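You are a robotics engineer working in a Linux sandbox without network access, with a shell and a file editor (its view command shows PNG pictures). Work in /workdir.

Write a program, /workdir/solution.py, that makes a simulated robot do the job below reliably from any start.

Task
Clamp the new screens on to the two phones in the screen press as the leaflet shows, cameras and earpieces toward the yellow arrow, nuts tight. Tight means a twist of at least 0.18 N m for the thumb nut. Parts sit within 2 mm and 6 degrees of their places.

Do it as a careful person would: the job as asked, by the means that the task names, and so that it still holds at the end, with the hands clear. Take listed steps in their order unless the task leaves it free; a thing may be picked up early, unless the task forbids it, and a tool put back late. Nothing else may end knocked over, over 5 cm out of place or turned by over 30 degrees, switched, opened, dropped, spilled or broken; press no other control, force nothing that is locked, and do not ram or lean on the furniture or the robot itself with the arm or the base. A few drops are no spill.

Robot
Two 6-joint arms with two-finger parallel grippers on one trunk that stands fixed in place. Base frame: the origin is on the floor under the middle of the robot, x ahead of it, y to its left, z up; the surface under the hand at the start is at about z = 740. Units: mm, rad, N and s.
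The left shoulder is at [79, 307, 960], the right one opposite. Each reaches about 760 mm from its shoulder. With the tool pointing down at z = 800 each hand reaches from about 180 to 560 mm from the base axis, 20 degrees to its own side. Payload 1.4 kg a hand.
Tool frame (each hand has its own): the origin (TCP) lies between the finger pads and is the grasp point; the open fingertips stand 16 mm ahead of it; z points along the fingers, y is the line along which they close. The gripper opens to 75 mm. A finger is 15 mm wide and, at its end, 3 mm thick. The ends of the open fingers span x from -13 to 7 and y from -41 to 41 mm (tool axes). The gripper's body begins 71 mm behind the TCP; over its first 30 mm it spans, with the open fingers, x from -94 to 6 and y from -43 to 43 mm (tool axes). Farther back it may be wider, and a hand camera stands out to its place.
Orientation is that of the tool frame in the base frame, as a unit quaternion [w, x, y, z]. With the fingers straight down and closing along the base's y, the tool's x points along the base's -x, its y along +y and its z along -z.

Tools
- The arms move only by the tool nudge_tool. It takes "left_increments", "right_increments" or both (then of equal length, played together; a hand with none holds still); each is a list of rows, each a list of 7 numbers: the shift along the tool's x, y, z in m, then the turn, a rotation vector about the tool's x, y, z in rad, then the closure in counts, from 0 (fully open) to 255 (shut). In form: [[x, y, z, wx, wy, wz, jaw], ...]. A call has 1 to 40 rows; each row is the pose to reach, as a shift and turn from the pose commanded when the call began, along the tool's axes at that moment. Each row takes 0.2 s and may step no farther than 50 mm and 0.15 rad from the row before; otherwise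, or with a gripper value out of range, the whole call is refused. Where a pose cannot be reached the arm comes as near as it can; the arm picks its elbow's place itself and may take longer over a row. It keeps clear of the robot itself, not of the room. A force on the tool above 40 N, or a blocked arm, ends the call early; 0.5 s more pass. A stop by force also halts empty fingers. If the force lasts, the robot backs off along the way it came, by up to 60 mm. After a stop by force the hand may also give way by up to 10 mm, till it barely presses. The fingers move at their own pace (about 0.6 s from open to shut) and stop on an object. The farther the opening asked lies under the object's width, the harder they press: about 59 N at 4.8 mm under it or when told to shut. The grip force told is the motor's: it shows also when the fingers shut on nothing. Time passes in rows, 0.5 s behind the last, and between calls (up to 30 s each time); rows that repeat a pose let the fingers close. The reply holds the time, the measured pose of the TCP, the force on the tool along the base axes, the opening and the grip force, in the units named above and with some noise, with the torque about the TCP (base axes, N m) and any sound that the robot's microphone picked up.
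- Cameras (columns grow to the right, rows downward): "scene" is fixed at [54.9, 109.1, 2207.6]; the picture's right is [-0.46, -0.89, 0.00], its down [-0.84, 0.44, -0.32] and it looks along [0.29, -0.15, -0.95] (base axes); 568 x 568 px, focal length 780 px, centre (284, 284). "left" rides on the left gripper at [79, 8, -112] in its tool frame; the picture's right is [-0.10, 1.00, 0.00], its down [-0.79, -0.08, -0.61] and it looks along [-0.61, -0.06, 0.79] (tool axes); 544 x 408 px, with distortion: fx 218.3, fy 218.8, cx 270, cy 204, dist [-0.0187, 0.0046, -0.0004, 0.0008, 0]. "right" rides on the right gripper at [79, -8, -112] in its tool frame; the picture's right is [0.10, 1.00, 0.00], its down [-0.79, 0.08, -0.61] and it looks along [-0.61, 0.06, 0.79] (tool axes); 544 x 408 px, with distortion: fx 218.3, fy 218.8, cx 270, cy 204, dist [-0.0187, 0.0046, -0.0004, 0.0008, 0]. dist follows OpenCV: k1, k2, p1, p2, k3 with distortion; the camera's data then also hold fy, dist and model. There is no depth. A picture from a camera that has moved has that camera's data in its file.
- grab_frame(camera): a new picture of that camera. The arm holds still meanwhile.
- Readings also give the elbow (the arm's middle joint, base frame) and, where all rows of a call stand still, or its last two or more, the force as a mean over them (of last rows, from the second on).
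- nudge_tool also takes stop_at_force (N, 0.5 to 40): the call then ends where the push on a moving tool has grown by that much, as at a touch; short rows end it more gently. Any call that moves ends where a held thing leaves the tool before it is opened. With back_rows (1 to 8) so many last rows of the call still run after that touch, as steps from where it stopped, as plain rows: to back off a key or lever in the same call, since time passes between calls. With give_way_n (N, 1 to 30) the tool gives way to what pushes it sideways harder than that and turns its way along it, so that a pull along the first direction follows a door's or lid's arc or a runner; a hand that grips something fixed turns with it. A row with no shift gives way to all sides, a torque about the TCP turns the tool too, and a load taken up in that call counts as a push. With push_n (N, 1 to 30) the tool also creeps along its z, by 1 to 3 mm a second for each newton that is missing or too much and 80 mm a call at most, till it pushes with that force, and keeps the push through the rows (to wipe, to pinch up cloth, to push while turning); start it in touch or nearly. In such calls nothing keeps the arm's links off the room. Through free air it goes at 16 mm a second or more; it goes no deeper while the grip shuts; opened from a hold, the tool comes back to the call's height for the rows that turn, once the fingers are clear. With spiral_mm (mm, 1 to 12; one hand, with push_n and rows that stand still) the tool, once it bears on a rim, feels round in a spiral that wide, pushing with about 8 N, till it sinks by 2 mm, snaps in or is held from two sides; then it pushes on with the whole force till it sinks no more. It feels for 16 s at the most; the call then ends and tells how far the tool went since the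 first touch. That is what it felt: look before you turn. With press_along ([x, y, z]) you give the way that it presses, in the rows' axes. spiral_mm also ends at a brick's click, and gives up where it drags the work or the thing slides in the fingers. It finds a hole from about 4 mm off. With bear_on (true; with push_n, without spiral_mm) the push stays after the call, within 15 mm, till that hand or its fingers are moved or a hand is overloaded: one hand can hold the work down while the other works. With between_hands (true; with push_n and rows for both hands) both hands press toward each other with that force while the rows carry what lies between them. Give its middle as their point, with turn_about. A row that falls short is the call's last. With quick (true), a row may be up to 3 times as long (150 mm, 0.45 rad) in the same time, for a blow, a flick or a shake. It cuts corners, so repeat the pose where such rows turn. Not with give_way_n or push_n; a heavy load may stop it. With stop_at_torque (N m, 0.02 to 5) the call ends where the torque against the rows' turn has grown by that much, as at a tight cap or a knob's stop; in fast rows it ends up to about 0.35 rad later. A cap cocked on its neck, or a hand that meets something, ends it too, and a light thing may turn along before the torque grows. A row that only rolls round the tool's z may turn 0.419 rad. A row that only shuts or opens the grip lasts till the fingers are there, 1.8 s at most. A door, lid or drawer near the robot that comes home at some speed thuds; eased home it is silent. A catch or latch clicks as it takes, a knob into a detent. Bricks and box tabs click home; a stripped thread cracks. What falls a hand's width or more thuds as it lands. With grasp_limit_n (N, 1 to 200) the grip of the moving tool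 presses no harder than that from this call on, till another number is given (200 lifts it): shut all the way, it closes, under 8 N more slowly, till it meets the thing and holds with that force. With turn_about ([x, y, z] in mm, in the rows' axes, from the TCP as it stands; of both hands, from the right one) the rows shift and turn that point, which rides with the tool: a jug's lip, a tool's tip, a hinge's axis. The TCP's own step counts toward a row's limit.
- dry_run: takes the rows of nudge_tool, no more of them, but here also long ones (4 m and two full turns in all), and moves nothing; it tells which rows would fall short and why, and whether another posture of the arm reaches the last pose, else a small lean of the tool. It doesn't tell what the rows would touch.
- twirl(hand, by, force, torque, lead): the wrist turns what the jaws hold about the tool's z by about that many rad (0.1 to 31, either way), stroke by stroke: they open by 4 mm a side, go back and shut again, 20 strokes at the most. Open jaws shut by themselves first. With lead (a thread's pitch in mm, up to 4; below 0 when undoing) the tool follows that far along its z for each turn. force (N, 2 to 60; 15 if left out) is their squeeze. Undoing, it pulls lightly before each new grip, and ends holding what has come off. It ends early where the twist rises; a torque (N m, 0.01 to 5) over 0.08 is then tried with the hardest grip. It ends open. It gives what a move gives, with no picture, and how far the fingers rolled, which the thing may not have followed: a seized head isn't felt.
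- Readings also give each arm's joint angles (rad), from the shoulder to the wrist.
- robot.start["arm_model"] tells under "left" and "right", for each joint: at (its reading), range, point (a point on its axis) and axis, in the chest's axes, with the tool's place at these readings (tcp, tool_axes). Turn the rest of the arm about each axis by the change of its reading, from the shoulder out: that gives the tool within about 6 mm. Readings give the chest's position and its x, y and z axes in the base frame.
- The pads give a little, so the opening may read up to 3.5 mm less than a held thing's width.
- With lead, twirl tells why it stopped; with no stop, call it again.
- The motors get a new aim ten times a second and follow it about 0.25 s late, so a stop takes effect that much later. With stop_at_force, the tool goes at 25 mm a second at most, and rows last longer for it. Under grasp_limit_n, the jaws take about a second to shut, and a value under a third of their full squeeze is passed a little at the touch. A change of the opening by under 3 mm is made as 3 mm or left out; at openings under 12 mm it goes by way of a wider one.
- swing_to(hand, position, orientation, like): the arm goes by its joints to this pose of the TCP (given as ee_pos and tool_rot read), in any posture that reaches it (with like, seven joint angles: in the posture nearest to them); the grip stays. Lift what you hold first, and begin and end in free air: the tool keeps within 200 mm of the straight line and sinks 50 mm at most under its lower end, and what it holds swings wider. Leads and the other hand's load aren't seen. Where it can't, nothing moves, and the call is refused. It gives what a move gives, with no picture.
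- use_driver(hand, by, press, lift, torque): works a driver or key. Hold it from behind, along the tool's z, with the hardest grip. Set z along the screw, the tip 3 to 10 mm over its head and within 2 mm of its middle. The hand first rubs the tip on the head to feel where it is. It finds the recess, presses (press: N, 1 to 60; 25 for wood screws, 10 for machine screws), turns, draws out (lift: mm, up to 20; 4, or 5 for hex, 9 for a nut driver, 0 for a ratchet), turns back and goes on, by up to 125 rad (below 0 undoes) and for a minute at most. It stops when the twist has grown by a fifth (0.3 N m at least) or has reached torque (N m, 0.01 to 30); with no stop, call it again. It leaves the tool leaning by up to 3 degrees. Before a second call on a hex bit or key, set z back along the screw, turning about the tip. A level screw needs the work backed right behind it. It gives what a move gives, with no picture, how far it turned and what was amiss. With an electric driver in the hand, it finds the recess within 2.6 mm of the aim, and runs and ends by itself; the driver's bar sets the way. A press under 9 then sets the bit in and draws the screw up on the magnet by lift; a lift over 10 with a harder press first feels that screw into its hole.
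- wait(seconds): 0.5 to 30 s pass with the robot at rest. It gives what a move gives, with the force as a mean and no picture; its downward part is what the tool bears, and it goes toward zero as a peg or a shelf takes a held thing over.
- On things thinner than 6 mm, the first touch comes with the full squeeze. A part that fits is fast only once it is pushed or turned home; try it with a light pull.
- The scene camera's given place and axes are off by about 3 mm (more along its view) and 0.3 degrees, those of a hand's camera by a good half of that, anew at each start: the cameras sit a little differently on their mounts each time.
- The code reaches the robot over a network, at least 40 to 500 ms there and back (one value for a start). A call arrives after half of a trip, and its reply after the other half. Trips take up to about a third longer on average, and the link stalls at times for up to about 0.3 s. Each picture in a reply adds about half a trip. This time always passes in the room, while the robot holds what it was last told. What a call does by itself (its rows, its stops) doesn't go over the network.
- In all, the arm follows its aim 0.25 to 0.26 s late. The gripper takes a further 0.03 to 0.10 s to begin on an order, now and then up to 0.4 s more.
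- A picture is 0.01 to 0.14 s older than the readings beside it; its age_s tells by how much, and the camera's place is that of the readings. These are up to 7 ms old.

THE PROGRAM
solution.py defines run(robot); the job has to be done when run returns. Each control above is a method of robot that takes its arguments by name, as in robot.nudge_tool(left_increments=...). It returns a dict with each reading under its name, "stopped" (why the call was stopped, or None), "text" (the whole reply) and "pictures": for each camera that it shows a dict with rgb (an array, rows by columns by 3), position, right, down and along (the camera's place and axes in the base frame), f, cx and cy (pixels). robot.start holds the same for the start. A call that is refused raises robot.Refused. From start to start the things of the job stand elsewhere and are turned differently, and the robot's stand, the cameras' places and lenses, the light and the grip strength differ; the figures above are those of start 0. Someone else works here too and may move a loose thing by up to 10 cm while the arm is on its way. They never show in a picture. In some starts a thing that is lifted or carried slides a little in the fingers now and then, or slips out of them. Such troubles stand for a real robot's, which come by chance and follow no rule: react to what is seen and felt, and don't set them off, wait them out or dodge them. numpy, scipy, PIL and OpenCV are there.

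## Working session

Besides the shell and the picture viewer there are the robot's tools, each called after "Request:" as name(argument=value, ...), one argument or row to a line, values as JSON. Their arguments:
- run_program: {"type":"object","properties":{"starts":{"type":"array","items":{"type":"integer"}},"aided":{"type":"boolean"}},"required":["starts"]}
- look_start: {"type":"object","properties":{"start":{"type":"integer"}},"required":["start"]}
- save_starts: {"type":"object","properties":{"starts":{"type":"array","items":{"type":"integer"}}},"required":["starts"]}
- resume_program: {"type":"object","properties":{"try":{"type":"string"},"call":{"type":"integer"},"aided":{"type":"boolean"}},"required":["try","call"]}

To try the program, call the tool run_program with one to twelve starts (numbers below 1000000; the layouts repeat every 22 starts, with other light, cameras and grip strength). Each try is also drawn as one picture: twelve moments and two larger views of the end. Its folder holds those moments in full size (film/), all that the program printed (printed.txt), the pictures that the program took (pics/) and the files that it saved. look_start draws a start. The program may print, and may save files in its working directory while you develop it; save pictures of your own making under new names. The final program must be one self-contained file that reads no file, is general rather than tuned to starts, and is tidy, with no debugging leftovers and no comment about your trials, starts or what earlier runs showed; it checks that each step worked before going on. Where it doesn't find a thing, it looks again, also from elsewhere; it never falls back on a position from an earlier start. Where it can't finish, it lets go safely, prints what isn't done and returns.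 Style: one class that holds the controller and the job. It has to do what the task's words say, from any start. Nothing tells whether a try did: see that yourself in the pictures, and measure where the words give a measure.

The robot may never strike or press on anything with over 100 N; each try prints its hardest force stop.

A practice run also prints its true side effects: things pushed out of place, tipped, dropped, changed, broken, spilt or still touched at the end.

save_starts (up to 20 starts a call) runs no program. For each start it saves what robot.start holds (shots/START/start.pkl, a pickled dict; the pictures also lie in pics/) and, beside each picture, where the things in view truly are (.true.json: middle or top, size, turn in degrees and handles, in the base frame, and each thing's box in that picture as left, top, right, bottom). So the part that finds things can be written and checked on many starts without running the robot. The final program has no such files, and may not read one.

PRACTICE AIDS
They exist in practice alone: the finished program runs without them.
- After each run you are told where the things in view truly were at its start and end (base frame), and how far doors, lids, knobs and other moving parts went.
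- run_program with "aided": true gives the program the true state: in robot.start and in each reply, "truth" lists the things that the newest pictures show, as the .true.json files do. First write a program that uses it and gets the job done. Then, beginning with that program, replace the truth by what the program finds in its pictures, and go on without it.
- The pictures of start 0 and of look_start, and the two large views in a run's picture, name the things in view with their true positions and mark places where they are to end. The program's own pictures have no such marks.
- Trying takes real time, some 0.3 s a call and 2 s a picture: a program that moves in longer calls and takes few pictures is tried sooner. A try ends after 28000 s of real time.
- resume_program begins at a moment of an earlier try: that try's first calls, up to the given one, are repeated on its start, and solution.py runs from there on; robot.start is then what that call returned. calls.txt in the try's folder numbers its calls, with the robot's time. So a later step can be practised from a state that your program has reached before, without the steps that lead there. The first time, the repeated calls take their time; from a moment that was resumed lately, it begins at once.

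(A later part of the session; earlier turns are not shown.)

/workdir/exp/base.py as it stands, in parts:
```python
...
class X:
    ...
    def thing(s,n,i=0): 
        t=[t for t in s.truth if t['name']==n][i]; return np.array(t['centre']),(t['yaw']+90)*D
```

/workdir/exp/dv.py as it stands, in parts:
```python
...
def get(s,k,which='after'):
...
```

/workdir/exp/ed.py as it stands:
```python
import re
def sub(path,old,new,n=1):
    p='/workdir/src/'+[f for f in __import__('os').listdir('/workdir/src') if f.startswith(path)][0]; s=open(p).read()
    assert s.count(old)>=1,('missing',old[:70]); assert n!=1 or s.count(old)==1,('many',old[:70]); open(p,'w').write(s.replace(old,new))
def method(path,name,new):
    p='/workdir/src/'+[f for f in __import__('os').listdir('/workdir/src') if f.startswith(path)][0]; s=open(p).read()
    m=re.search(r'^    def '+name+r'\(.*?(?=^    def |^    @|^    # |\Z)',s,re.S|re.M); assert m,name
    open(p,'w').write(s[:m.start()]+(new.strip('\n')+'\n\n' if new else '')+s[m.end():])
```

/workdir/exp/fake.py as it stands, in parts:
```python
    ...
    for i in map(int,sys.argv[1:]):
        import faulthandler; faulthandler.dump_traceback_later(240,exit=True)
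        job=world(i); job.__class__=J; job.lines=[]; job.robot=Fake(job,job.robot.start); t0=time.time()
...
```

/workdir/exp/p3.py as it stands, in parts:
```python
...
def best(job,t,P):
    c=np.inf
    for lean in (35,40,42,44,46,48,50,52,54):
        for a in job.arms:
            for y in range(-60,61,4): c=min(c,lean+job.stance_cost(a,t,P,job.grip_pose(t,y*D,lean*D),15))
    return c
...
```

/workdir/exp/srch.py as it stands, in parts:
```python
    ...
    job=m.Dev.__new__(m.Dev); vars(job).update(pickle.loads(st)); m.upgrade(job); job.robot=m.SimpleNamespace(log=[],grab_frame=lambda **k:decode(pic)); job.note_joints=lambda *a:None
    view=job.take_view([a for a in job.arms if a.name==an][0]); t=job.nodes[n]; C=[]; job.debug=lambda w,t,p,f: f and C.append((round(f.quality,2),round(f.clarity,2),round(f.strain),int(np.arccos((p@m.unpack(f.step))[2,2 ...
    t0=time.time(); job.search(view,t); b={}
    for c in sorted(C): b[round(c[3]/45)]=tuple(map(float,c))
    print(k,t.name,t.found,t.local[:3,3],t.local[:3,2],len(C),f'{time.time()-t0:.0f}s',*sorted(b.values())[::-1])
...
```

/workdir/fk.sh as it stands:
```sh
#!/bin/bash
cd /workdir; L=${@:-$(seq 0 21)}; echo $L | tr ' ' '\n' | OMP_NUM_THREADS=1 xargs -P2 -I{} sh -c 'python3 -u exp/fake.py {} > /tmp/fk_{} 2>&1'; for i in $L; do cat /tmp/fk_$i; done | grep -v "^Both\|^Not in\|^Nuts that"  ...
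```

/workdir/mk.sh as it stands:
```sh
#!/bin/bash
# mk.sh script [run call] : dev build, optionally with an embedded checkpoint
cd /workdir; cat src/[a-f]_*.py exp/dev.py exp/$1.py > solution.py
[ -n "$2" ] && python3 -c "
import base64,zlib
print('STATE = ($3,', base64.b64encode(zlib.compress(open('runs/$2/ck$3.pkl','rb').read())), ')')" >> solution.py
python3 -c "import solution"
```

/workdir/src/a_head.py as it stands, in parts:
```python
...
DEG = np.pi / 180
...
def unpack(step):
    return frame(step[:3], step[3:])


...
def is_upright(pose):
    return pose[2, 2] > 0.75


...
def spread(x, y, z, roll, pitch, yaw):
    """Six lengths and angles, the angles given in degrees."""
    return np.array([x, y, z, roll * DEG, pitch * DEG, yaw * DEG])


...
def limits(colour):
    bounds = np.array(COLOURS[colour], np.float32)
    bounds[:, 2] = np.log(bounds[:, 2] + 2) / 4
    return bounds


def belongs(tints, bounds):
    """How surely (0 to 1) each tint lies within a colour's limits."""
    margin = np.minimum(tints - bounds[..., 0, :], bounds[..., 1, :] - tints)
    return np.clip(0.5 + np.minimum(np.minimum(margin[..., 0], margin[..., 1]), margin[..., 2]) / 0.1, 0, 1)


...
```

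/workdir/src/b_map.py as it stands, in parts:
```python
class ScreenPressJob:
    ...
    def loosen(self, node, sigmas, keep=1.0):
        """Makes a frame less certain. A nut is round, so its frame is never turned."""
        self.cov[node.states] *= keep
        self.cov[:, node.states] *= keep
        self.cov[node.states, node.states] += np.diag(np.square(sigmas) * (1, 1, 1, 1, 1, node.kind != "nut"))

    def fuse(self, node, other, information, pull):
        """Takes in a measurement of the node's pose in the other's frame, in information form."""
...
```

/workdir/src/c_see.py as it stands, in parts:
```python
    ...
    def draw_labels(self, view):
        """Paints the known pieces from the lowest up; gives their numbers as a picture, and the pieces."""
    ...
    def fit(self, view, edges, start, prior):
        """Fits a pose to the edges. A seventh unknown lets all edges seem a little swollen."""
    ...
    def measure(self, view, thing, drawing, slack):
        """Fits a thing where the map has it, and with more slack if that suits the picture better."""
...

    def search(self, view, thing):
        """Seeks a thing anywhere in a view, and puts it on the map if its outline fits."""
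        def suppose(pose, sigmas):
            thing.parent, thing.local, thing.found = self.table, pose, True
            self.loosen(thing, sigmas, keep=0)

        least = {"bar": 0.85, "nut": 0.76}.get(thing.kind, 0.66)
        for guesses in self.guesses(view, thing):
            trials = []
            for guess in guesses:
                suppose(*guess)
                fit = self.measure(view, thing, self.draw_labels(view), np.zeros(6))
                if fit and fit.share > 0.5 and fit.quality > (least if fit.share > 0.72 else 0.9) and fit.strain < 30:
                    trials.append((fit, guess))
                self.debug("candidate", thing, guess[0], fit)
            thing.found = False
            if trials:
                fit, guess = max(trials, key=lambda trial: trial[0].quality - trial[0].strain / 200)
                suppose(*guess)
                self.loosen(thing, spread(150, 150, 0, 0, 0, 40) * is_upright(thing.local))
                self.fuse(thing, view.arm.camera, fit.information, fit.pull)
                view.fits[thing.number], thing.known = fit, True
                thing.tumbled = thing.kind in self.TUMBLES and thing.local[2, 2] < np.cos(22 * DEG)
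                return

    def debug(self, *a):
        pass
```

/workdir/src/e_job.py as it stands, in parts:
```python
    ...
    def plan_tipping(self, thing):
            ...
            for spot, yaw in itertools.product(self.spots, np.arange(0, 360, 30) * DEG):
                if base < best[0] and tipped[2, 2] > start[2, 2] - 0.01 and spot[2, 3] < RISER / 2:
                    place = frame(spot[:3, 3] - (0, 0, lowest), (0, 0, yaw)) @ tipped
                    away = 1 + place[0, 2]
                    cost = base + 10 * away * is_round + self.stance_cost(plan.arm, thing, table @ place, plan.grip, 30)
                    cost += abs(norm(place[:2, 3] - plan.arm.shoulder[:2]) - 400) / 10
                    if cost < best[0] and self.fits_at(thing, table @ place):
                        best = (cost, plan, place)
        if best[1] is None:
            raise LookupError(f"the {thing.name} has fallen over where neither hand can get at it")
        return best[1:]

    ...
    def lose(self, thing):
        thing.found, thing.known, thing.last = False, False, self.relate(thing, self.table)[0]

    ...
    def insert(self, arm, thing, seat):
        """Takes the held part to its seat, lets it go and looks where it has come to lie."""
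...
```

```bash
cd /workdir && grep -n "cand\|TROUBLE\|HITCH\|PICK" runs/031_start56/dev.txt | cut -c1-150 | head -40; time python3 exp/srch.py 031_start56 31 33 35 37 39 41 43
```

```text
6:[7]   cand press [ 394. -156.    0.] 0.97 0.98 6
7:[7]   cand blue mould [457.  -9.   0.] 1.00 0.81 1
8:[7]   cand blue mould [427. -12.   0.] 1.00 0.36 4
9:[7]   cand blue mould [487.  -6.   0.] 1.00 0.82 7
10:[7]   cand blue mould [397. -15.   0.] 1.00 0.19 0
11:[7]   cand red mould [ 466. -354.    0.] 0.89 0.93 2
12:[7]   cand red mould [ 430. -345.    0.] 1.00 0.42 6
13:[7]   cand red mould [ 499. -360.    0.] 0.80 0.51 12
14:[7]   cand red mould [ 400. -339.    0.] 1.00 0.25 3
15:[7]   cand pad [280.  33.   0.] 0.45 1.00 2
16:[7]   cand pad [325.  33.   0.] 0.70 0.22 1
17:[7]   cand pad [280.  33.   0.] 0.45 1.00 2
18:[7]   cand pad [325.  33.   0.] 0.70 0.22 1
19:[7]   cand white screen [ 442. -456.   11.] 1.00 0.96 1
20:[7]   cand white screen [ 442. -456.   11.] 1.00 0.80 1
21:[7]   cand black screen [451. 123.  11.] 0.88 0.60 15
22:[7]   cand black screen [421. 162.  11.] 0.52 0.45 11
23:[7]   cand nut [ 529. -267.    0.] 1.00 0.97 0
24:[7]   cand nut [ 526. -210.    0.] 1.00 0.95 0
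25:[7]   cand nut [571.  84.   0.] 1.00 0.98 4
26:[7]   cand nut [ 526. -210.    0.] 1.00 0.95 0
27:[7]   cand nut [571.  84.   0.] 1.00 0.98 4
28:[7]   cand nut [ 526. -210.    0.] 1.00 0.95 0
31:[9]   cand red phone [ 283. -441.   11.] 1.00 0.93 1
32:[9]   cand pad [292.  39.   0.] 1.00 1.00 1
33:[9]   cand pad [ 241. -306.    0.] 1.00 1.00 0
34:[9]   cand pad [ 196. -300.    0.] 0.60 0.69 6
35:[9]   cand pad [247.  45.   0.] 0.99 0.41 4
36:[9]   cand pad [ 286. -312.    0.] 1.00 0.45 3
37:[9]   cand pad [337.  36.   0.] 1.00 0.47 5
38:[9]   cand pad [292.  39.   0.] 1.00 1.00 1
39:[9]   cand pad [247.  45.   0.] 0.99 0.41 4
40:[9]   cand pad [337.  36.   0.] 1.00 0.47 5
41:[9]   cand bar [ 259. -147.    0.] 1.00 1.00 0
42:[9]   cand bar [ 199. -126.    0.] 0.86 0.95 0
43:[9]   cand bar [ 262. -123.    0.] 1.00 1.00 11
44:[9]   cand bar [ 253. -171.    0.] 1.00 1.00 14
45:[9]   cand bar [ 202. -102.    0.] 0.91 0.90 13
46:[9]   cand bar [ 199. -126.    0.] 0.86 0.95 0
47:[9]   cand bar [ 202. -102.    0.] 0.91 0.90 13
31 red mould True [ 390.7 -235.7   47. ] [-0.2 -1.   0. ] 62 2s (0.87, 0.57, 1.0, 89.0) (0.58, 0.38, 1.0, 175.0) (0.45, 0.25, 8.0, 46.0) (0.39, 0.28, 10.0, 5.0)
     right 18 5 [ 462.3 -353.9   23.3] [-0.2 -0.7  0.7] [ 0.1 -0.7 -0.7] 0s
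33 red mould False [ 361. -216.   69.] [ 0.  0. -1.] 45 2s (0.87, 0.46, 12.0, 42.0) (0.76, 0.52, 3.0, 83.0) (0.69, 0.5, 0.0, 178.0) (0.41, 0.27, 15.0, 2.0)
35 red mould True [ 352.6 -215.7   23.4] [ 0.   0.1 -1. ] 57 2s (0.83, 0.63, 2.0, 175.0) (0.77, 0.51, 8.0, 96.0) (0.64, 0.43, 16.0, 50.0) (0.43, 0.23, 4.0, 4.0)
     the red mould has fallen over where neither hand can get at it
37 red mould False [ 424. -240.   69.] [ 0.  0. -1.] 57 3s (0.46, 0.21, 4.0, 90.0) (0.37, 0.23, 4.0, 3.0) (0.33, 0.17, 7.0, 164.0) (0.33, 0.16, 6.0, 43.0)
39 red mould False [ 391. -231.   45.] [ 0.  0. -1.] 16 2s (0.86, 0.68, 1.0, 178.0) (0.63, 0.37, 6.0, 46.0) (0.62, 0.39, 6.0, 89.0) (0.49, 0.32, 3.0, 8.0)
41 red mould False [ 418. -240.   69.] [ 0.  0. -1.] 88 3s (0.6, 0.27, 2.0, 88.0) (0.52, 0.28, 2.0, 170.0) (0.45, 0.27, 17.0, 8.0) (0.38, 0.19, 8.0, 39.0)
43 red mould False [ 367. -213.   69.] [ 0.  0. -1.] 26 2s (0.67, 0.35, 0.0, 89.0) (0.63, 0.33, 5.0, 41.0) (0.5, 0.21, 4.0, 167.0) (0.47, 0.29, 5.0, 7.0)
real	0m27.048s
user	0m27.367s
sys	0m0.124s
```

View /workdir/v/a.png

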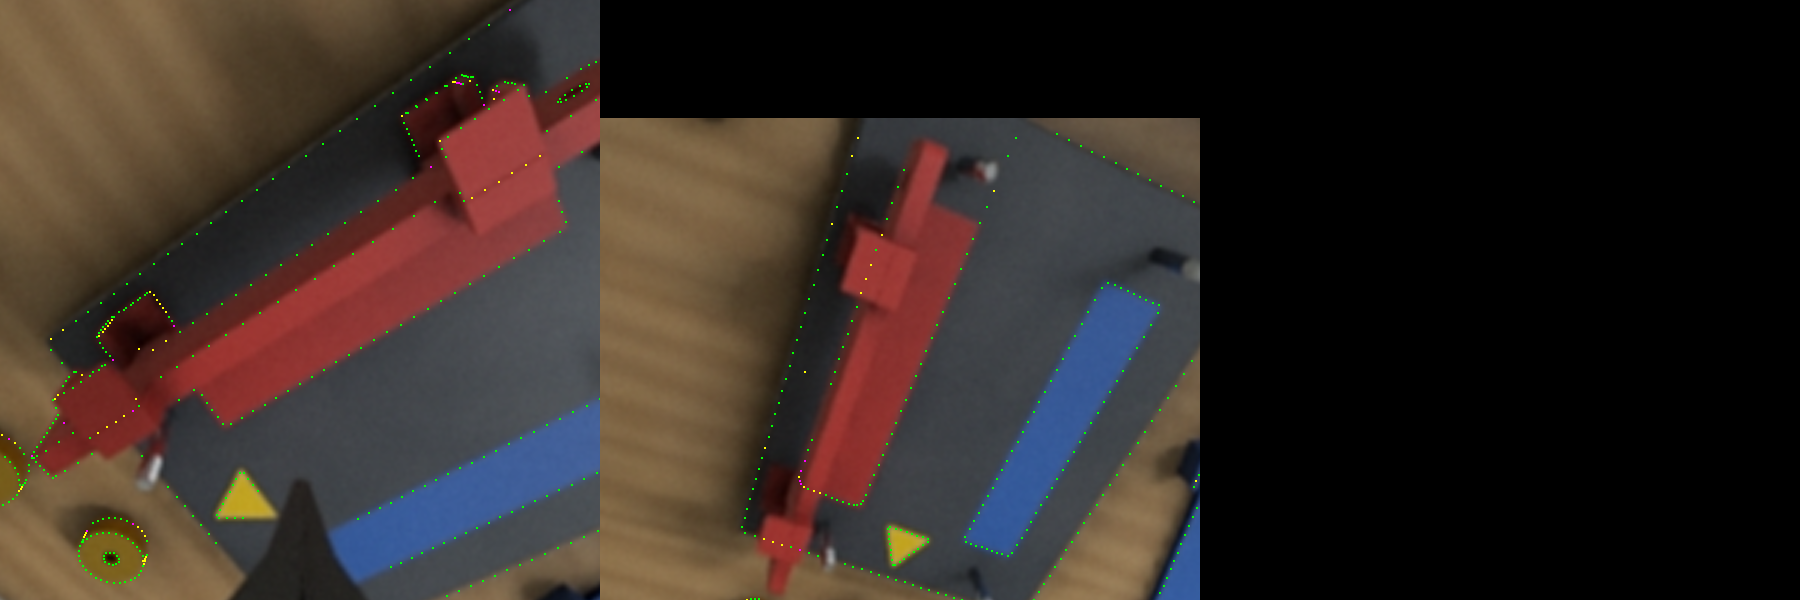

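```bash
cd /workdir && cat exp/dv.py | head -60; grep -n "def overlay" -A22 exp/*.py | head -50
```

```text
import sys; sys.path.insert(0,'/workdir/exp')
from replay import *
m=load('/workdir/solution.py'); D=m.DEG
_c={}
def items(s):
    if s not in _c: _c.clear(); _c[s]=pickle.load(open(f'/tmp/ds/{s}.pkl','rb'))
    return _c[s]
def get(s,k,which='after'):
    it=k if isinstance(k,dict) else [i for i in items(s) if i['k']==k][0]
    job=m.Dev.__new__(m.Dev); vars(job).update(pickle.loads(it[which])); pic=decode(it['pic'])
    m.upgrade(job); job.robot=m.SimpleNamespace(log=[],grab_frame=lambda **k:pic)
    for n in job.nodes: vars(n).setdefault('kind',None)
    for a in job.arms:
        if not hasattr(a,'foot'): a.foot=a.tool.parent=job.add_node(None,m.frame(a.shoulder),np.zeros(6)); job.berth=5
    for t in job.things:
        for p in t.pieces: p.corners=np.array([(x,y,z) for x,y in p.outline for z in (p.bottom,p.top)])
    for t in job.nuts: t.pieces=m.nut_shape()
    for t in job.screens: t.pieces=m.screen_shape(t.name.split()[0])
    arm=[a for a in job.arms if a.name==it['arm']][0]; nj=job.note_joints; job.note_joints=lambda *a:None; view=job.take_view(arm); del job.note_joints
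    first=[job.nodes[n] for n in it['first']]
    return job,view,[t for t in first if t.kind in('screen','nut')][0],first
def crop(job,view,t,sc=4,size=(150,110),gamma=.6,draw=True):
    M=job.relate(t,view.arm.camera)[0]; P=t.pieces[0].points; uv=m.project(view.picture,m.apply(M,P))
    im=(255*(view.picture['rgb']/255.)**gamma).astype(np.uint8); im=cv2.resize(im,None,fx=sc,fy=sc,interpolation=cv2.INTER_CUBIC)
    if draw:
        for col,Q in(((0,255,0),uv),((255,0,255),m.project(view.picture,m.apply(M,P*(1,1,0))))):
            for x,y in np.round((Q+.5)*sc-.5).astype(int): im[y:y+2,x:x+2]=col
    c=((uv.min(0)+uv.max(0))/2*sc).astype(int); w,h=np.array(size)*sc//2
    return np.pad(im,((h,h),(w,w),(0,0)))[c[1]:c[1]+2*h,c[0]:c[0]+2*w]
def sheet(ims,n=3):
    ims=ims+[ims[0]*0]*(-len(ims)%n); cv2.imwrite('/workdir/v/a.png',np.vstack([np.hstack(ims[i:i+n]) for i in range(0,len(ims),n)])[...,::-1])
exp/replay.py:22:def overlay(m,job,view,sc=2):
exp/replay.py-23-    im=cv2.resize(np.ascontiguousarray(view.picture['rgb']),None,fx=sc,fy=sc,interpolation=cv2.INTER_CUBIC); dr=job.draw_labels(view)
exp/replay.py-24-    for t in job.things:
exp/replay.py-25-        if not t.found: continue
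exp/replay.py-26-        e,_=job.visible_edges(view,t,dr)
exp/replay.py-27-        if len(e.points)==0: continue
exp/replay.py-28-        M=job.relate(t,view.arm.camera)[0]; uv,_=job.trace(view,M,e.points,e.along); f,o,g=job.match_edges(view,e,M,1.5)
exp/replay.py-29-        for a,b,gg in zip(uv,f,g):
exp/replay.py-30-            x,y=np.round((a+.5)*sc-.5).astype(int); im[y:y+1+(sc>2),x:x+1+(sc>2)]=(0,255,0) if gg and np.linalg.norm(a-b)<.6 else (255,255,0) if gg else (255,0,255)
exp/replay.py-31-    return im
exp/replay.py-32-if __name__=='__main__':
exp/replay.py-33-    args=[a for a in sys.argv[2:] if not a.startswith('--')]; want=list(map(int,args)); zoom='--zoom' in sys.argv; ims=[]
exp/replay.py-34-    if '--raw' in sys.argv:
exp/replay.py-35-        _,L=logof(sys.argv[1])
exp/replay.py-36-        for k in want:
exp/replay.py-37-            while not L[k-1][0]=='grab_frame': k-=1
exp/replay.py-38-            sc=4 if zoom else 2; ims.append(cv2.resize(list(decode(L[k-1][2])['pictures'].values())[0]['rgb'],None,fx=sc,fy=sc,interpolation=cv2.INTER_CUBIC))
exp/replay.py-39-    else:
exp/replay.py-40-        m=load('/workdir/solution.py'); rb=Play(sys.argv[1],max(want) if want else 10**9)
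exp/replay.py-41-        class J(m.Dev):
exp/replay.py-42-            def track(s,view,*a,**k):
exp/replay.py-43-                super().track(view,*a,**k)
exp/replay.py-44-                if len(rb.log) in want: ims.append(overlay(m,s,view,4 if zoom else 2))
--
exp/t1.py:5:def overlay(job,view,sc=2):
exp/t1.py-6-    im=cv2.resize(np.ascontiguousarray(view.picture['rgb']),None,fx=sc,fy=sc,interpolation=cv2.INTER_CUBIC); dr=job.draw_labels(view)
exp/t1.py-7-    for t in job.things:
exp/t1.py-8-        if not t.found: continue
exp/t1.py-9-        e,_=job.visible_edges(view,t,dr)
exp/t1.py-10-        if len(e.points)==0: continue
exp/t1.py-11-        M=job.relate(t,view.arm.camera)[0]; uv,_=job.trace(view,M,e.points,e.along); f,o,g=job.match_edges(view,e,M,1.5)
exp/t1.py-12-        for a,b,gg in zip(uv,f,g):
exp/t1.py-13-            x,y=np.round((a+.5)*sc-.5).astype(int); im[y:y+2,x:x+2]=(0,255,0) if gg and norm(a-b)<.6 else (255,255,0) if gg else (255,0,255)
exp/t1.py-14-    return im
exp/t1.py-15-class Fake:
exp/t1.py-16-    def grab_frame(s,camera): return {'pictures':{camera:s.pic}}
exp/t1.py-17-if __name__=='__main__':
exp/t1.py-18-  for st in map(int,sys.argv[1].split(',')):
exp/t1.py-19-    L=pickle.load(open(f'/workdir/runs/007_start{st}/log.pkl','rb'))
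exp/t1.py-20-    rb=Fake(); rb.start=pickle.load(open(f'/workdir/shots/{st}/start.pkl','rb')); tr=json.load(open(f'/workdir/shots/{st}/pics/000_scene.true.json'))['things']
exp/t1.py-21-    job=ScreenPressJob(rb); ims=[]
exp/t1.py-22-    if len(sys.argv)>2: job.debug=lambda t,p,f:print('     ',t.name,p[:2,3],f and f'{f.share:.2f} {f.quality:.2f} {f.strain:.0f}')
exp/t1.py-23-    for k in [1,0,2,9,8,10]+[k for k in range(len(L)) if k not in (0,1,2,8,9,10)]:
exp/t1.py-24-        l=L[k]; t0=time.time(); arm=job.arms[l['h']=='left']; rb.pic=l['pic']; job.reply=l['r']; v=job.take_view(arm); ff=job.fit_fingers(v); job.track(v); t1=time.time()
exp/t1.py-25-        for t in job.things:
exp/t1.py-26-            if not t.found and (t is job.press or job.press.found): job.search(v,t,[t.rest])
exp/t1.py-27-        print(st,k,f'{t1-t0:.2f} {time.time()-t1:.1f}s fing {ff.quality:.2f}',' '.join(f"{''.join(w[:3] for w in job.nodes[n].name.split())}:{f.quality:.2f}/{f.strain:.0f}{'M'*int(f.moved)}" for n,f in v.fits.items()))
```

```bash
cd /workdir && python3 - <<'E'
import sys; sys.path.insert(0,'exp')
from ed import *
sub('c','''    def search(self, view, thing):''','''    def coverage(self, view, thing):
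        """The share of a thing's pixels that have its colour."""
        labels, order = self.draw_labels(view)
        own = np.array([False] + [owner is thing for owner, _, _ in order])[labels] & (view.free > 0)
        return belongs(view.tints[own], limits(thing.pieces[0].colour)).sum() / (own.sum() + 1)

    def search(self, view, thing):''')
sub('c','''                    trials.append((fit, guess))
''','''                    thing.local = thing.local @ unpack(fit.step)
                    fit.cover = self.coverage(view, thing)
                    if thing.last is None or thing.kind not in self.TUMBLES or fit.cover > 0.8:
                        trials.append((fit, guess))
''')
E
./mk.sh x5; sed -i 's/round(f.strain),int/round(getattr(f,"cover",0),2),round(f.strain),int/; s/b\[round(c\[3\]\/45)\]/b[round(c[4]\/45)]/' exp/srch.py; python3 exp/srch.py 031_start56 7 9 31 33 35 37 39 41 43 45 47 49 51 53 | cut -c1-220; grep -l "slipped out\|not where" runs/0{26,27,31}*/dev.txt | wc -l
```

```text
7 press True [ 391.9 -170.5    0. ] [ 0. -0.  1.] 1 0s (0.98, 0.74, 0.72, 6.0, 2.0)
7 blue phone False [0. 0. 0.] [0. 0. 1.] 0 0s
7 red phone False [0. 0. 0.] [0. 0. 1.] 0 0s
7 blue mould True [454.9  -5.8  -0. ] [-0.  0.  1.] 4 0s (0.82, 0.49, 0.81, 7.0, 0.0)
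7 red mould True [ 464.3 -354.    -0.1] [ 0. -0.  1.] 4 0s (0.93, 0.58, 0.95, 2.0, 0.0)
7 pad False [325.  33.   0.] [0. 0. 1.] 2 0s (1.0, 0.73, 0.0, 2.0, 0.0)
7 pad False [325.  33.   0.] [0. 0. 1.] 2 0s (1.0, 0.73, 0.0, 2.0, 0.0)
7 white screen True [ 441.2 -457.    11. ] [-0. -0.  1.] 2 0s (0.97, 0.66, 0.35, 1.0, 0.0)
7 black screen True [455.  143.7  11. ] [-0. -0.  1.] 2 0s (0.9, 0.4, 0.91, 25.0, 0.0)
7 bar False [0. 0. 0.] [0. 0. 1.] 0 0s
7 bar False [0. 0. 0.] [0. 0. 1.] 0 0s
7 nut True [ 533.  -266.5   -0. ] [ 0. -0.  1.] 3 0s (0.98, 0.57, 0.91, 0.0, 0.0)
7 nut True [ 529.3 -207.2   -0. ] [-0. -0.  1.] 2 0s (0.97, 0.52, 0.85, 4.0, 0.0)
7 nut True [ 529.2 -207.2   -0. ] [-0. -0.  1.] 1 0s (0.96, 0.55, 0.92, 0.0, 0.0)
7 nut False [0. 0. 0.] [0. 0. 1.] 0 0s
9 blue phone False [0. 0. 0.] [0. 0. 1.] 0 0s
14Traceback (most recent call last):
  File "/workdir/exp/srch.py", line 16, in <module>
    t0=time.time(); job.search(view,t); b={}
                    ~~~~~~~~~~^^^^^^^^
  File "/workdir/solution.py", line 814, in search
    fit.cover = self.coverage(view, thing)
                ~~~~~~~~~~~~~^^^^^^^^^^^^^
  File "/workdir/solution.py", line 798, in coverage
    return belongs(view.tints[own], limits(thing.pieces[0].colour)).sum() / (own.sum() + 1)
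                                    ~~~~~~^^^^^^^^^^^^^^^^^^^^^^^^
  File "/workdir/solution.py", line 275, in limits
    bounds = np.array(COLOURS[colour], np.float32)
                      ~~~~~~~^^^^^^^^
KeyError: None
```

```bash
cd /workdir && python3 - <<'E'
import sys; sys.path.insert(0,'exp')
from ed import *
sub('c','''fit.cover = self.coverage(view, thing)
''','''fit.cover = thing.kind in self.TUMBLES and self.coverage(view, thing)
''')
E
./mk.sh x5; python3 exp/srch.py 031_start56 9 31 33 35 37 39 41 43 45 47 49 51 53 | grep -v "phone\|pad" | cut -c1-220; grep -n "slipped out\|not where" runs/0{26,27,31}*/dev.txt | grep TROUBLE | cut -c1-100
```

```text
9 black screen False [421. 162.  11.] [0. 0. 1.] 0 0s
9 bar True [ 258.  -145.7    0. ] [ 0. -0.  1.] 5 0s (1.0, 0.68, 0.99, 11.0, 0.0)
9 bar True [ 197.2 -126.9    0. ] [-0. -0.  1.] 3 0s (1.0, 0.64, 0.99, 11.0, 0.0)
9 nut True [ 578.4 -147.8    0. ] [-0. -0.  1.] 1 0s (0.98, 0.53, 0.89, 3.0, 0.0)
31 red mould True [ 390.7 -235.7   47. ] [-0.2 -1.   0. ] 62 2s (0.87, 0.57, 0.95, 1.0, 89.0) (0.58, 0.38, 0.0, 1.0, 175.0) (0.45, 0.25, 0.0, 8.0, 46.0) (0.39, 0.28, 0.0, 10.0, 5.0)
     right 18 5 [ 462.3 -353.9   23.3] [-0.2 -0.7  0.7] [ 0.1 -0.7 -0.7] 0s
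33 red mould False [ 361. -216.   69.] [ 0.  0. -1.] 45 2s (0.87, 0.46, 0.0, 12.0, 42.0) (0.76, 0.52, 0.0, 3.0, 83.0) (0.69, 0.5, 0.0, 0.0, 178.0) (0.41, 0.27, 0.0, 15.0, 2.0)
35 red mould True [ 383.6 -234.2   51.7] [-0.2 -1.   0. ] 57 2s (0.83, 0.63, 0.0, 2.0, 175.0) (0.77, 0.51, 0.0, 8.0, 96.0) (0.64, 0.43, 0.0, 16.0, 50.0) (0.43, 0.23, 0.0, 4.0, 4.0)
     right -9 4 [ 460.8 -353.9   25.6] [ 0.2 -0.7  0.7] [ 0.  -0.7 -0.7] 0s
37 red mould False [ 424. -240.   69.] [ 0.  0. -1.] 57 3s (0.46, 0.21, 0.0, 4.0, 90.0) (0.37, 0.23, 0.0, 4.0, 3.0) (0.33, 0.17, 0.0, 7.0, 164.0) (0.33, 0.16, 0.0, 6.0, 43.0)
39 red mould False [ 391. -231.   45.] [ 0.  0. -1.] 16 2s (0.86, 0.68, 0.0, 1.0, 178.0) (0.63, 0.37, 0.0, 6.0, 46.0) (0.62, 0.39, 0.0, 6.0, 89.0) (0.49, 0.32, 0.0, 3.0, 8.0)
41 red mould False [ 418. -240.   69.] [ 0.  0. -1.] 88 3s (0.6, 0.27, 0.0, 2.0, 88.0) (0.52, 0.28, 0.0, 2.0, 170.0) (0.45, 0.27, 0.0, 17.0, 8.0) (0.38, 0.19, 0.0, 8.0, 39.0)
43 red mould False [ 367. -213.   69.] [ 0.  0. -1.] 26 2s (0.67, 0.35, 0.0, 0.0, 89.0) (0.63, 0.33, 0.0, 5.0, 41.0) (0.5, 0.21, 0.0, 4.0, 167.0) (0.47, 0.29, 0.0, 5.0, 7.0)
45 red mould True [ 390.8 -235.9   46.7] [-0.2 -1.  -0. ] 67 2s (0.9, 0.59, 0.91, 9.0, 90.0) (0.69, 0.44, 0.9, 2.0, 169.0) (0.65, 0.41, 0.0, 3.0, 43.0) (0.47, 0.28, 0.0, 12.0, 2.0)
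     right 18 5 [ 462.3 -353.9   23.5] [-0.2 -0.7  0.7] [ 0.2 -0.7 -0.7] 0s
47 red mould False [ 383.3 -218.2   75.5] [ 0. -0.  1.] 0 1s
49 red mould True [ 401.7 -238.3   36.8] [ 0.2  1.  -0.1] 66 2s (0.73, 0.45, 0.95, 10.0, 89.0) (0.67, 0.43, 0.89, 3.0, 175.0) (0.66, 0.44, 0.0, 4.0, 35.0) (0.64, 0.39, 0.0, 11.0, 6.0)
     right -9 4 [ 459.6 -358.9   26. ] [0.5 0.6 0.6] [ 0.3  0.6 -0.7] 0s
51 red mould False [ 383.3 -218.2   75.5] [ 0. -0.  1.] 0 1s
runs/026_start28/dev.txt:256:[169] TROUBLE the black screen is not where it was
runs/026_start28/dev.txt:326:[183] TROUBLE the black screen is not where it was
runs/026_start29/dev.txt:463:[299] TROUBLE the nut is not where it was
runs/026_start29/dev.txt:632:[413] TROUBLE the nut is not where it was
runs/026_start29/dev.txt:741:[482] TROUBLE the nut is not where it was
runs/026_start29/dev.txt:788:[492] TROUBLE the nut is not where it was
runs/026_start29/dev.txt:827:[500] TROUBLE the nut is not where it was
runs/026_start29/dev.txt:883:[516] TROUBLE the nut is not where it was
runs/026_start29/dev.txt:921:[524] TROUBLE the nut is not where it was
runs/026_start29/dev.txt:980:[538] TROUBLE the nut is not where it was
runs/026_start29/dev.txt:1020:[546] TROUBLE the nut is not where it was
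runs/026_start29/dev.txt:1053:[558] TROUBLE the nut is not where it was
runs/026_start29/dev.txt:1092:[566] TROUBLE the nut is not where it was
runs/026_start29/dev.txt:1161:[584] TROUBLE the nut is not where it was
runs/026_start29/dev.txt:1176:[589] TROUBLE the nut is not where it was
runs/026_start29/dev.txt:1192:[594] TROUBLE the nut is not where it was
runs/026_start34/dev.txt:59:[17] TROUBLE the red mould is not where it was
runs/026_start36/dev.txt:130:[73] TROUBLE the blue mould is not where it was
runs/026_start42/dev.txt:308:[174] TROUBLE the black screen is not where it was
runs/026_start42/dev.txt:365:[189] TROUBLE the black screen is not where it was
runs/026_start43/dev.txt:108:[50] TROUBLE the blue mould is not where it was
runs/027_start23/dev.txt:284:[179] TROUBLE the pad is not where it was
runs/027_start29/dev.txt:624:[406] TROUBLE the pad is not where it was
runs/027_start36/dev.txt:54:[17] TROUBLE the red mould is not where it was
runs/027_start42/dev.txt:375:[239] TROUBLE the bar is not where it was
runs/027_start42/dev.txt:397:[246] TROUBLE the bar is not where it was
runs/027_start42/dev.txt:407:[253] TROUBLE the bar is not where it was
runs/027_start42/dev.txt:426:[266] TROUBLE the bar is not where it was
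runs/027_start42/dev.txt:442:[277] TROUBLE the bar is not where it was
runs/031_start46/dev.txt:99:[47] TROUBLE the blue mould is not where it was
runs/031_start58/dev.txt:89:[33] TROUBLE the red mould is not where it was
runs/031_start58/dev.txt:593:[386] TROUBLE the nut is not where it was
runs/031_start58/dev.txt:612:[399] TROUBLE the nut is not where it was
runs/031_start58/dev.txt:628:[410] TROUBLE the nut is not where it was
runs/031_start64/dev.txt:296:[184] TROUBLE the pad is not where it was
runs/031_start65/dev.txt:564:[382] TROUBLE the nut is not where it was
runs/031_start65/dev.txt:619:[420] TROUBLE the nut is not where it wasTraceback (most recent call last):
  File "/workdir/exp/srch.py", line 26, in <module>
    if ims: sheet(ims)
            ~~~~~^^^^^
  File "/workdir/exp/dv.py", line 31, in sheet
    ims=ims+[ims[0]*0]*(-len(ims)%n); cv2.imwrite('/workdir/v/a.png',np.vstack([np.hstack(ims[i:i+n]) for i in range(0,len(ims),n)])[...,::-1])
                                                                                ~~~~~~~~~^^^^^^^^^^^^
    return _nx.concatenate(arrs, 1, dtype=dtype, casting=casting)
           ~~~~~~~~~~~~~~~^^^^^^^^^^^^^^^^^^^^^^^^^^^^^^^^^^^^^^^
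ValueError: all the input array dimensions except for the concatenation axis must match exactly, but along dimension 0, the array at index 0 has size 600 and the array at index 2 has size 440
```

```bash
cd /workdir && python3 - <<'E'
import sys; sys.path.insert(0,'exp')
from ed import *
method('c','search','''
    def search(self, view, thing):
        """Seeks a thing anywhere in a view, and puts it on the map if its outline fits."""
        def suppose(pose, sigmas):
            thing.parent, thing.local, thing.found = self.table, pose, True
            self.loosen(thing, sigmas, keep=0)

        least = {"bar": 0.85, "nut": 0.76}.get(thing.kind, 0.66)
        for guesses in self.guesses(view, thing):
            trials = []
            for guess in guesses:
                suppose(*guess)
                fit = self.measure(view, thing, self.draw_labels(view), np.zeros(6))
                if fit and fit.share > 0.5 and fit.quality > (least if fit.share > 0.72 else 0.9) and fit.strain < 30:
                    thing.local = thing.local @ unpack(fit.step)
                    fit.tumbled = thing.kind in self.TUMBLES and thing.local[2, 2] < np.cos(22 * DEG)
                    if not fit.tumbled or (fit.quality > 0.8 and self.coverage(view, thing) > 0.72):
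                        trials.append((fit, guess))
                self.debug("candidate", thing, guess[0], fit)
            thing.found = False
            if trials:
                fit, guess = max(trials, key=lambda trial: trial[0].quality - trial[0].strain / 200)
                suppose(*guess)
                self.loosen(thing, spread(150, 150, 0, 0, 0, 40) * is_upright(thing.local))
                self.fuse(thing, view.arm.camera, fit.information, fit.pull)
                view.fits[thing.number], thing.known, thing.tumbled = fit, True, fit.tumbled
                return
''')
E
./mk.sh x5; sed -i 's/^if ims: sheet(ims)/if ims: sheet([cv2.resize(i,(500,500),interpolation=0) for i in ims[:6]])/' exp/srch.py; python3 exp/srch.py 031_start56 31 33 35 37 39 41 43 45 47 49 51 53 | grep -v "phone\|pad" | cut -c1-100;  python3 exp/srch.py 031_start58 $(seq 30 40) $(seq 386 420) | cut -c1-200; python3 exp/srch.py 031_start65 $(seq 382 430) | cut -c1-200; python3 exp/srch.py 027_start42 $(seq 239 290) | cut -c1-200
```

```text
31 red mould True [ 390.7 -235.7   47. ] [-0.2 -1.   0. ] 62 2s (0.87, 0.57, 0.0, 1.0, 89.0) (0.58, 
     right 18 5 [ 462.3 -353.9   23.3] [-0.2 -0.7  0.7] [ 0.1 -0.7 -0.7] 0s
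33 red mould False [ 361. -216.   69.] [ 0.  0. -1.] 45 2s (0.87, 0.46, 0.0, 12.0, 42.0) (0.76, 0.52
35 red mould False [ 421. -249.   69.] [ 0.  0. -1.] 149 4s (0.83, 0.63, 0.0, 2.0, 175.0) (0.77, 0.5
37 red mould False [ 424. -240.   69.] [ 0.  0. -1.] 57 3s (0.46, 0.21, 0.0, 4.0, 90.0) (0.37, 0.23,
39 red mould False [ 391. -231.   45.] [ 0.  0. -1.] 16 2s (0.86, 0.68, 0.0, 1.0, 178.0) (0.63, 0.37
41 red mould False [ 418. -240.   69.] [ 0.  0. -1.] 88 3s (0.6, 0.27, 0.0, 2.0, 88.0) (0.52, 0.28, 
43 red mould False [ 367. -213.   69.] [ 0.  0. -1.] 26 2s (0.67, 0.35, 0.0, 0.0, 89.0) (0.63, 0.33,
45 red mould True [ 390.8 -235.9   46.7] [-0.2 -1.  -0. ] 67 2s (0.9, 0.59, 0.0, 9.0, 90.0) (0.69, 0
     right 18 5 [ 462.3 -353.9   23.5] [-0.2 -0.7  0.7] [ 0.2 -0.7 -0.7] 0s
47 red mould False [ 383.3 -218.2   75.5] [ 0. -0.  1.] 0 1s
49 red mould False [ 442. -258.   69.] [ 0.  0. -1.] 158 4s (0.74, 0.47, 0.0, 36.0, 90.0) (0.67, 0.4
51 red mould False [ 383.3 -218.2   75.5] [ 0. -0.  1.] 0 1s
31 black screen True [630.4 173.9  11. ] [-0.  0.  1.] 2 0s (0.85, 0.49, 0.0, 1.0, 0.0)
36 red mould True [ 567.2 -327.8    0.7] [ 0. -0.  1.] 73 2s (0.97, 0.61, 0.0, 4.0, 0.0) (0.82, 0.52, 0.0, 3.0, 178.0) (0.51, 0.23, 0.0, 5.0, 46.0) (0.48, 0.2, 0.0, 7.0, 91.0)
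389 nut True [669.5 -54.6  -0.2] [ 0. -0.  1.] 120 2s (1.0, 0.62, 0.0, 14.0, 2.0) (0.82, 0.38, 0.0, 12.0, 62.0) (0.8, 0.38, 0.0, 6.0, 86.0) (0.79, 0.46, 0.0, 0.0, 176.0) (0.75, 0.44, 0.0, 8.0, 115.0)
402 nut True [670.1 -54.6  -0.5] [ 0. -0.  1.] 101 1s (1.0, 0.61, 0.0, 14.0, 2.0) (0.97, 0.56, 0.0, 3.0, 92.0) (0.82, 0.48, 0.0, 0.0, 177.0) (0.77, 0.45, 0.0, 1.0, 35.0) (0.72, 0.42, 0.0, 8.0, 116.0)
413 nut True [669.8 -54.3  -0.4] [0. 0. 1.] 89 1s (1.0, 0.61, 0.0, 13.0, 2.0) (0.79, 0.46, 0.0, 1.0, 175.0) (0.78, 0.45, 0.0, 1.0, 30.0) (0.73, 0.39, 0.0, 2.0, 93.0)
386 nut True [663.2 -41.9  -0.3] [-0. -0.  1.] 133 2s (1.0, 0.62, 0.0, 13.0, 0.0) (0.89, 0.51, 0.0, 2.0, 78.0) (0.77, 0.49, 0.0, 1.0, 42.0) (0.64, 0.41, 0.0, 0.0, 176.0) (0.64, 0.36, 0.0, 12.0, 120.0)
424 nut True [663.9 -43.   -1.4] [-0. -0.  1.] 133 2s (0.97, 0.6, 0.0, 10.0, 2.0) (0.9, 0.45, 0.0, 3.0, 96.0) (0.82, 0.47, 0.0, 2.0, 24.0) (0.75, 0.45, 0.0, 0.0, 179.0) (0.65, 0.38, 0.0, 6.0, 113.0)
242 bar False [ 498.6 -306.4    2. ] [0. 0. 1.] 0 0s
249 bar False [ 499.9 -365.9   -1.7] [ 0.1 -0.2  1. ] 0 0s
256 bar False [ 503.2 -364.3   -1.6] [ 0.1 -0.2  1. ] 0 0s
269 bar False [ 501.9 -365.3   -1.2] [ 0.1 -0.2  1. ] 0 0s
280 bar False [ 503.3 -364.9   -1.5] [ 0.1 -0.2  1. ] 0 0s
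```

```bash
cd /workdir && grep -n "def search" -B2 -A8 runs/027_start42/solution.py | head -30; sed -n 370,385p runs/027_start42/dev.txt | cut -c1-160
```

```text
712-            yield poses, spread(6, 6, 5, tilt, tilt, 4) if lost else spread(6, 6, 0.3, 0.2, 0.2, 4)
713-
714:    def search(self, view, thing):
715-        """Seeks a thing anywhere in a view, and puts it on the map if its outline fits."""
716-        def suppose(pose):
717-            thing.parent, thing.local, thing.found = self.table, pose, True
718-            self.loosen(thing, sigmas, keep=0)
719-
720-        for poses, sigmas in self.guesses(view, thing):
721-            trials = []
722-            for pose in poses:
[236] SEATED pad [-0.6  0.2 -0.1 -0.2 -0.   0. ] F [array([ 2.8, -0.3,  0.4]), array([-1.1,  1.3, -1.9])]
[236] PICK bar right lean 5 cost 1 [-0.9  0.  18.5] at [ 498.6 -306.4  729.3]
[237]       drive l 26 want [ 1135 -1191  1258   -81    31   810] miss [-5 -7  8 -9  6 -5] sag [ -2  -9  13 -12   2  -4]
[238]       drive r 22 want [ 352  976 -698 -353   25 -364] miss [  0   1 -12   7   4  -3] sag [ 0 -3  3 -4  0  0]
[239]       see pad:0.98/0 pad:1.00/0 
[239] TROUBLE the bar is not where it was
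[240]       drive r 5 want [  0 -45 -56 102   0   0] miss [ 5  3  8 -2 -2  0] sag [ 0 -3  3 -4  0  0]
[241]       drive r 13 want [ -31  139 -513  374  -32  414] miss [ 0 -3  8 -1  3 -3] sag [ 0 -3  3 -4  0  0]
[242]       see pre:0.97/3 redmou:0.73/0 pad:1.00/0 blumou:0.81/0 nut:0.94/0 
[242]   cand bar [ 498.6 -306.4    2. ] 0.77 0.60 11
[242]   cand bar [ 505. -300.    0.] 0.88 0.60 2
[242]   cand bar [ 523. -354.    0.] 1.00 0.60 3
[242]   cand bar [ 499. -366.    0.] 0.72 0.67 4
[242]   cand bar [ 529. -288.    0.] 1.00 0.65 12
[242]   cand bar [ 550. -342.    0.] 1.00 0.58 12
[242]   cand bar [670. -27.   0.] 0.83 0.36 1
```

```bash
cd /workdir && sed 's/t0=time.time(); job.search(view,t); b={}/print(t.last, t.found, [(len(g)) for g in job.guesses(view,t)], view.free.mean(), job.pose(view.arm.camera)[:3,3], view.picture["position"]); t0=time.time(); job.search(view,t); b={}/' exp/srch.py > exp/srch2.py; python3 exp/srch2.py 027_start42 242 | cut -c1-200
```

```text
[[   0.9   -0.4    0.   498.6]
 [   0.4    0.9    0.  -306.4]
 [  -0.    -0.     1.     2. ]
 [   0.     0.     0.     1. ]] False [1, 1] 0.5773230247981546 [370.2 -14.7  39.6] [ 432.9 -310.7 1002.2]
242 bar False [ 498.6 -306.4    2. ] [0. 0. 1.] 0 0s
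```

```bash
cd /workdir && rm exp/srch2.py; python3 - <<'E'
import sys; sys.path.insert(0,'exp')
from ed import *
sub('c','''                        trials.append((fit, guess))
''','''                        trials.append((fit.quality - fit.strain / 200 - 0.06 * fit.tumbled, fit, guess))
''')
sub('c','''fit, guess = max(trials, key=lambda trial: trial[0].quality - trial[0].strain / 200)''','''_, fit, guess = max(trials, key=lambda trial: trial[0])''')
sub('e','''        if best[1] is None:
            raise LookupError(f"the {thing.name} has fallen''','''        if best[1] is None:
            self.lose(thing)
            raise RuntimeError(f"the {thing.name} has fallen''')
E
./mk.sh x5; cat exp/x5.py; (time python3 exp/t2.py 013 020 027) 2>&1 | cut -c1-200 | tail -22
```

```text
def script(job): job.run()
def run(robot): devrun(robot, script)
013_start0 0 5 5 5 5 4 4  | abs (-3+2j) -0.4deg z -1 res 0.7 [] missing [] 4s
013_start17 0 5 5 5 5 3 3  | abs (-1-1j) 0.1deg z -1 res 0.7 [] missing [] 4s
013_start19 0 5 5 5 5 5  | abs (-0-1j) 0.3deg z -2 res 0.7 [] missing [] 4s
020_start0 0 5 5 5 5 4 4  | abs (-1+0j) -0.1deg z -2 res 0.9 [] missing [] 4s
020_start17 0 5 5 5 5 5 5 5 3 3  | abs (-0+1j) -0.3deg z -1 res 0.5 [] missing [] 4s
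027_start23 0 5 4MM 5 5 4 5 5 5 3 3  | abs (-2+1j) 1.1deg z 2 res 0.9 [('nut', 5), ('nut', 3), ('nut', 4)] missing [] 4s
027_start27 0 5 4 5 5 3 3  | abs (-1-2j) 0.6deg z -10 res 0.8 [] missing [] 5s
027_start28 0 5 3 5 5 5  | abs (-2-2j) -0.3deg z 6 res 0.8 [] missing [] 4s
027_start29 0 5 5 5 5 3 3  | abs (2-1j) 0.7deg z -7 res 0.6 [] missing [] 5s
027_start30 0 5 4 5 4 3 3  | abs (3-1j) 1.2deg z -6 res 0.7 [('black screen', 3)] missing [] 5s
027_start34 0 5 5 5 5 5 5  | abs (-4-0j) -0.4deg z -1 res 0.7 [] missing [] 4s
027_start36 0 5 4 5 5 5 4 2 2 2  | abs (-3+0j) -0.9deg z -5 res 0.7 [] missing [] 4s
027_start38 0 4 5 5 5 5 3 3  | abs (-3-0j) -0.2deg z 9 res 0.9 [] missing [] 5s
027_start42 0 5 5 5 5 5 5 5  | abs (3-0j) 0.3deg z -14 res 0.7 [] missing [] 6s
027_start43 0 5 5 5 5 4  | abs (-1-1j) 0.2deg z 2 res 0.8 [] missing [] 4s

real	1m7.788s
user	1m8.220s
sys	0m0.508s
```

```bash
cd /workdir && (time ./fk.sh 1 12 5 8 14 21) 2>&1 | cut -c1-250
```

```text
Timeout (0:04:00)!
Thread 0x00007ff5ead5a780 (most recent call first):
  File "/workdir/solution.py", line 100 in forward
  File "/workdir/solution.py", line 904 in drive
  File "/workdir/solution.py", line 1691 in drive
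  File "/workdir/solution.py", line 1492 in swivel
  File "/workdir/exp/fake.py", line 40 in swivel
  File "/workdir/solution.py", line 1539 in run_down
  File "/workdir/solution.py", line 1700 in run_down
  File "/workdir/solution.py", line 1585 in persist
  File "/workdir/solution.py", line 1646 in clamp
  File "/workdir/solution.py", line 1639 in assemble
  File "/workdir/solution.py", line 1650 in run
  File "/workdir/solution.py", line 1728 in script
  File "/workdir/exp/fake.py", line 54 in <module>
12 50s  ph:r5/128> sc:r0/146> DRAGl193[50.  0.]
5 173s  mo:r5/50 ph:r5/157> ph:r30/60> sc:r30/156> nu:r25/60> nu:r45/61> nu:r42/177>
8 131s  ph:r5/108> sc:r5/140> nu:r42/95> nu:r51/80>
14 124s  ph:r5/74> sc:r5/84> nu:r42/121> nu:r54/99>
21 89s  ph:r5/65> sc:r15/84> nu:l51/79> nu:l44/58> Tr35/90

real	7m24.990s
user	13m24.535s
sys	0m0.282s
```

```bash
cd /workdir && grep -n "dump_traceback" exp/fake.py; sed -i 's/dump_traceback_later(240/dump_traceback_later(900/' exp/fake.py; (OMP_NUM_THREADS=1 nohup python3 -u exp/fake.py 1 > /tmp/fk_1 2>&1 &)
```

```text
52:        import faulthandler; faulthandler.dump_traceback_later(240,exit=True)
```

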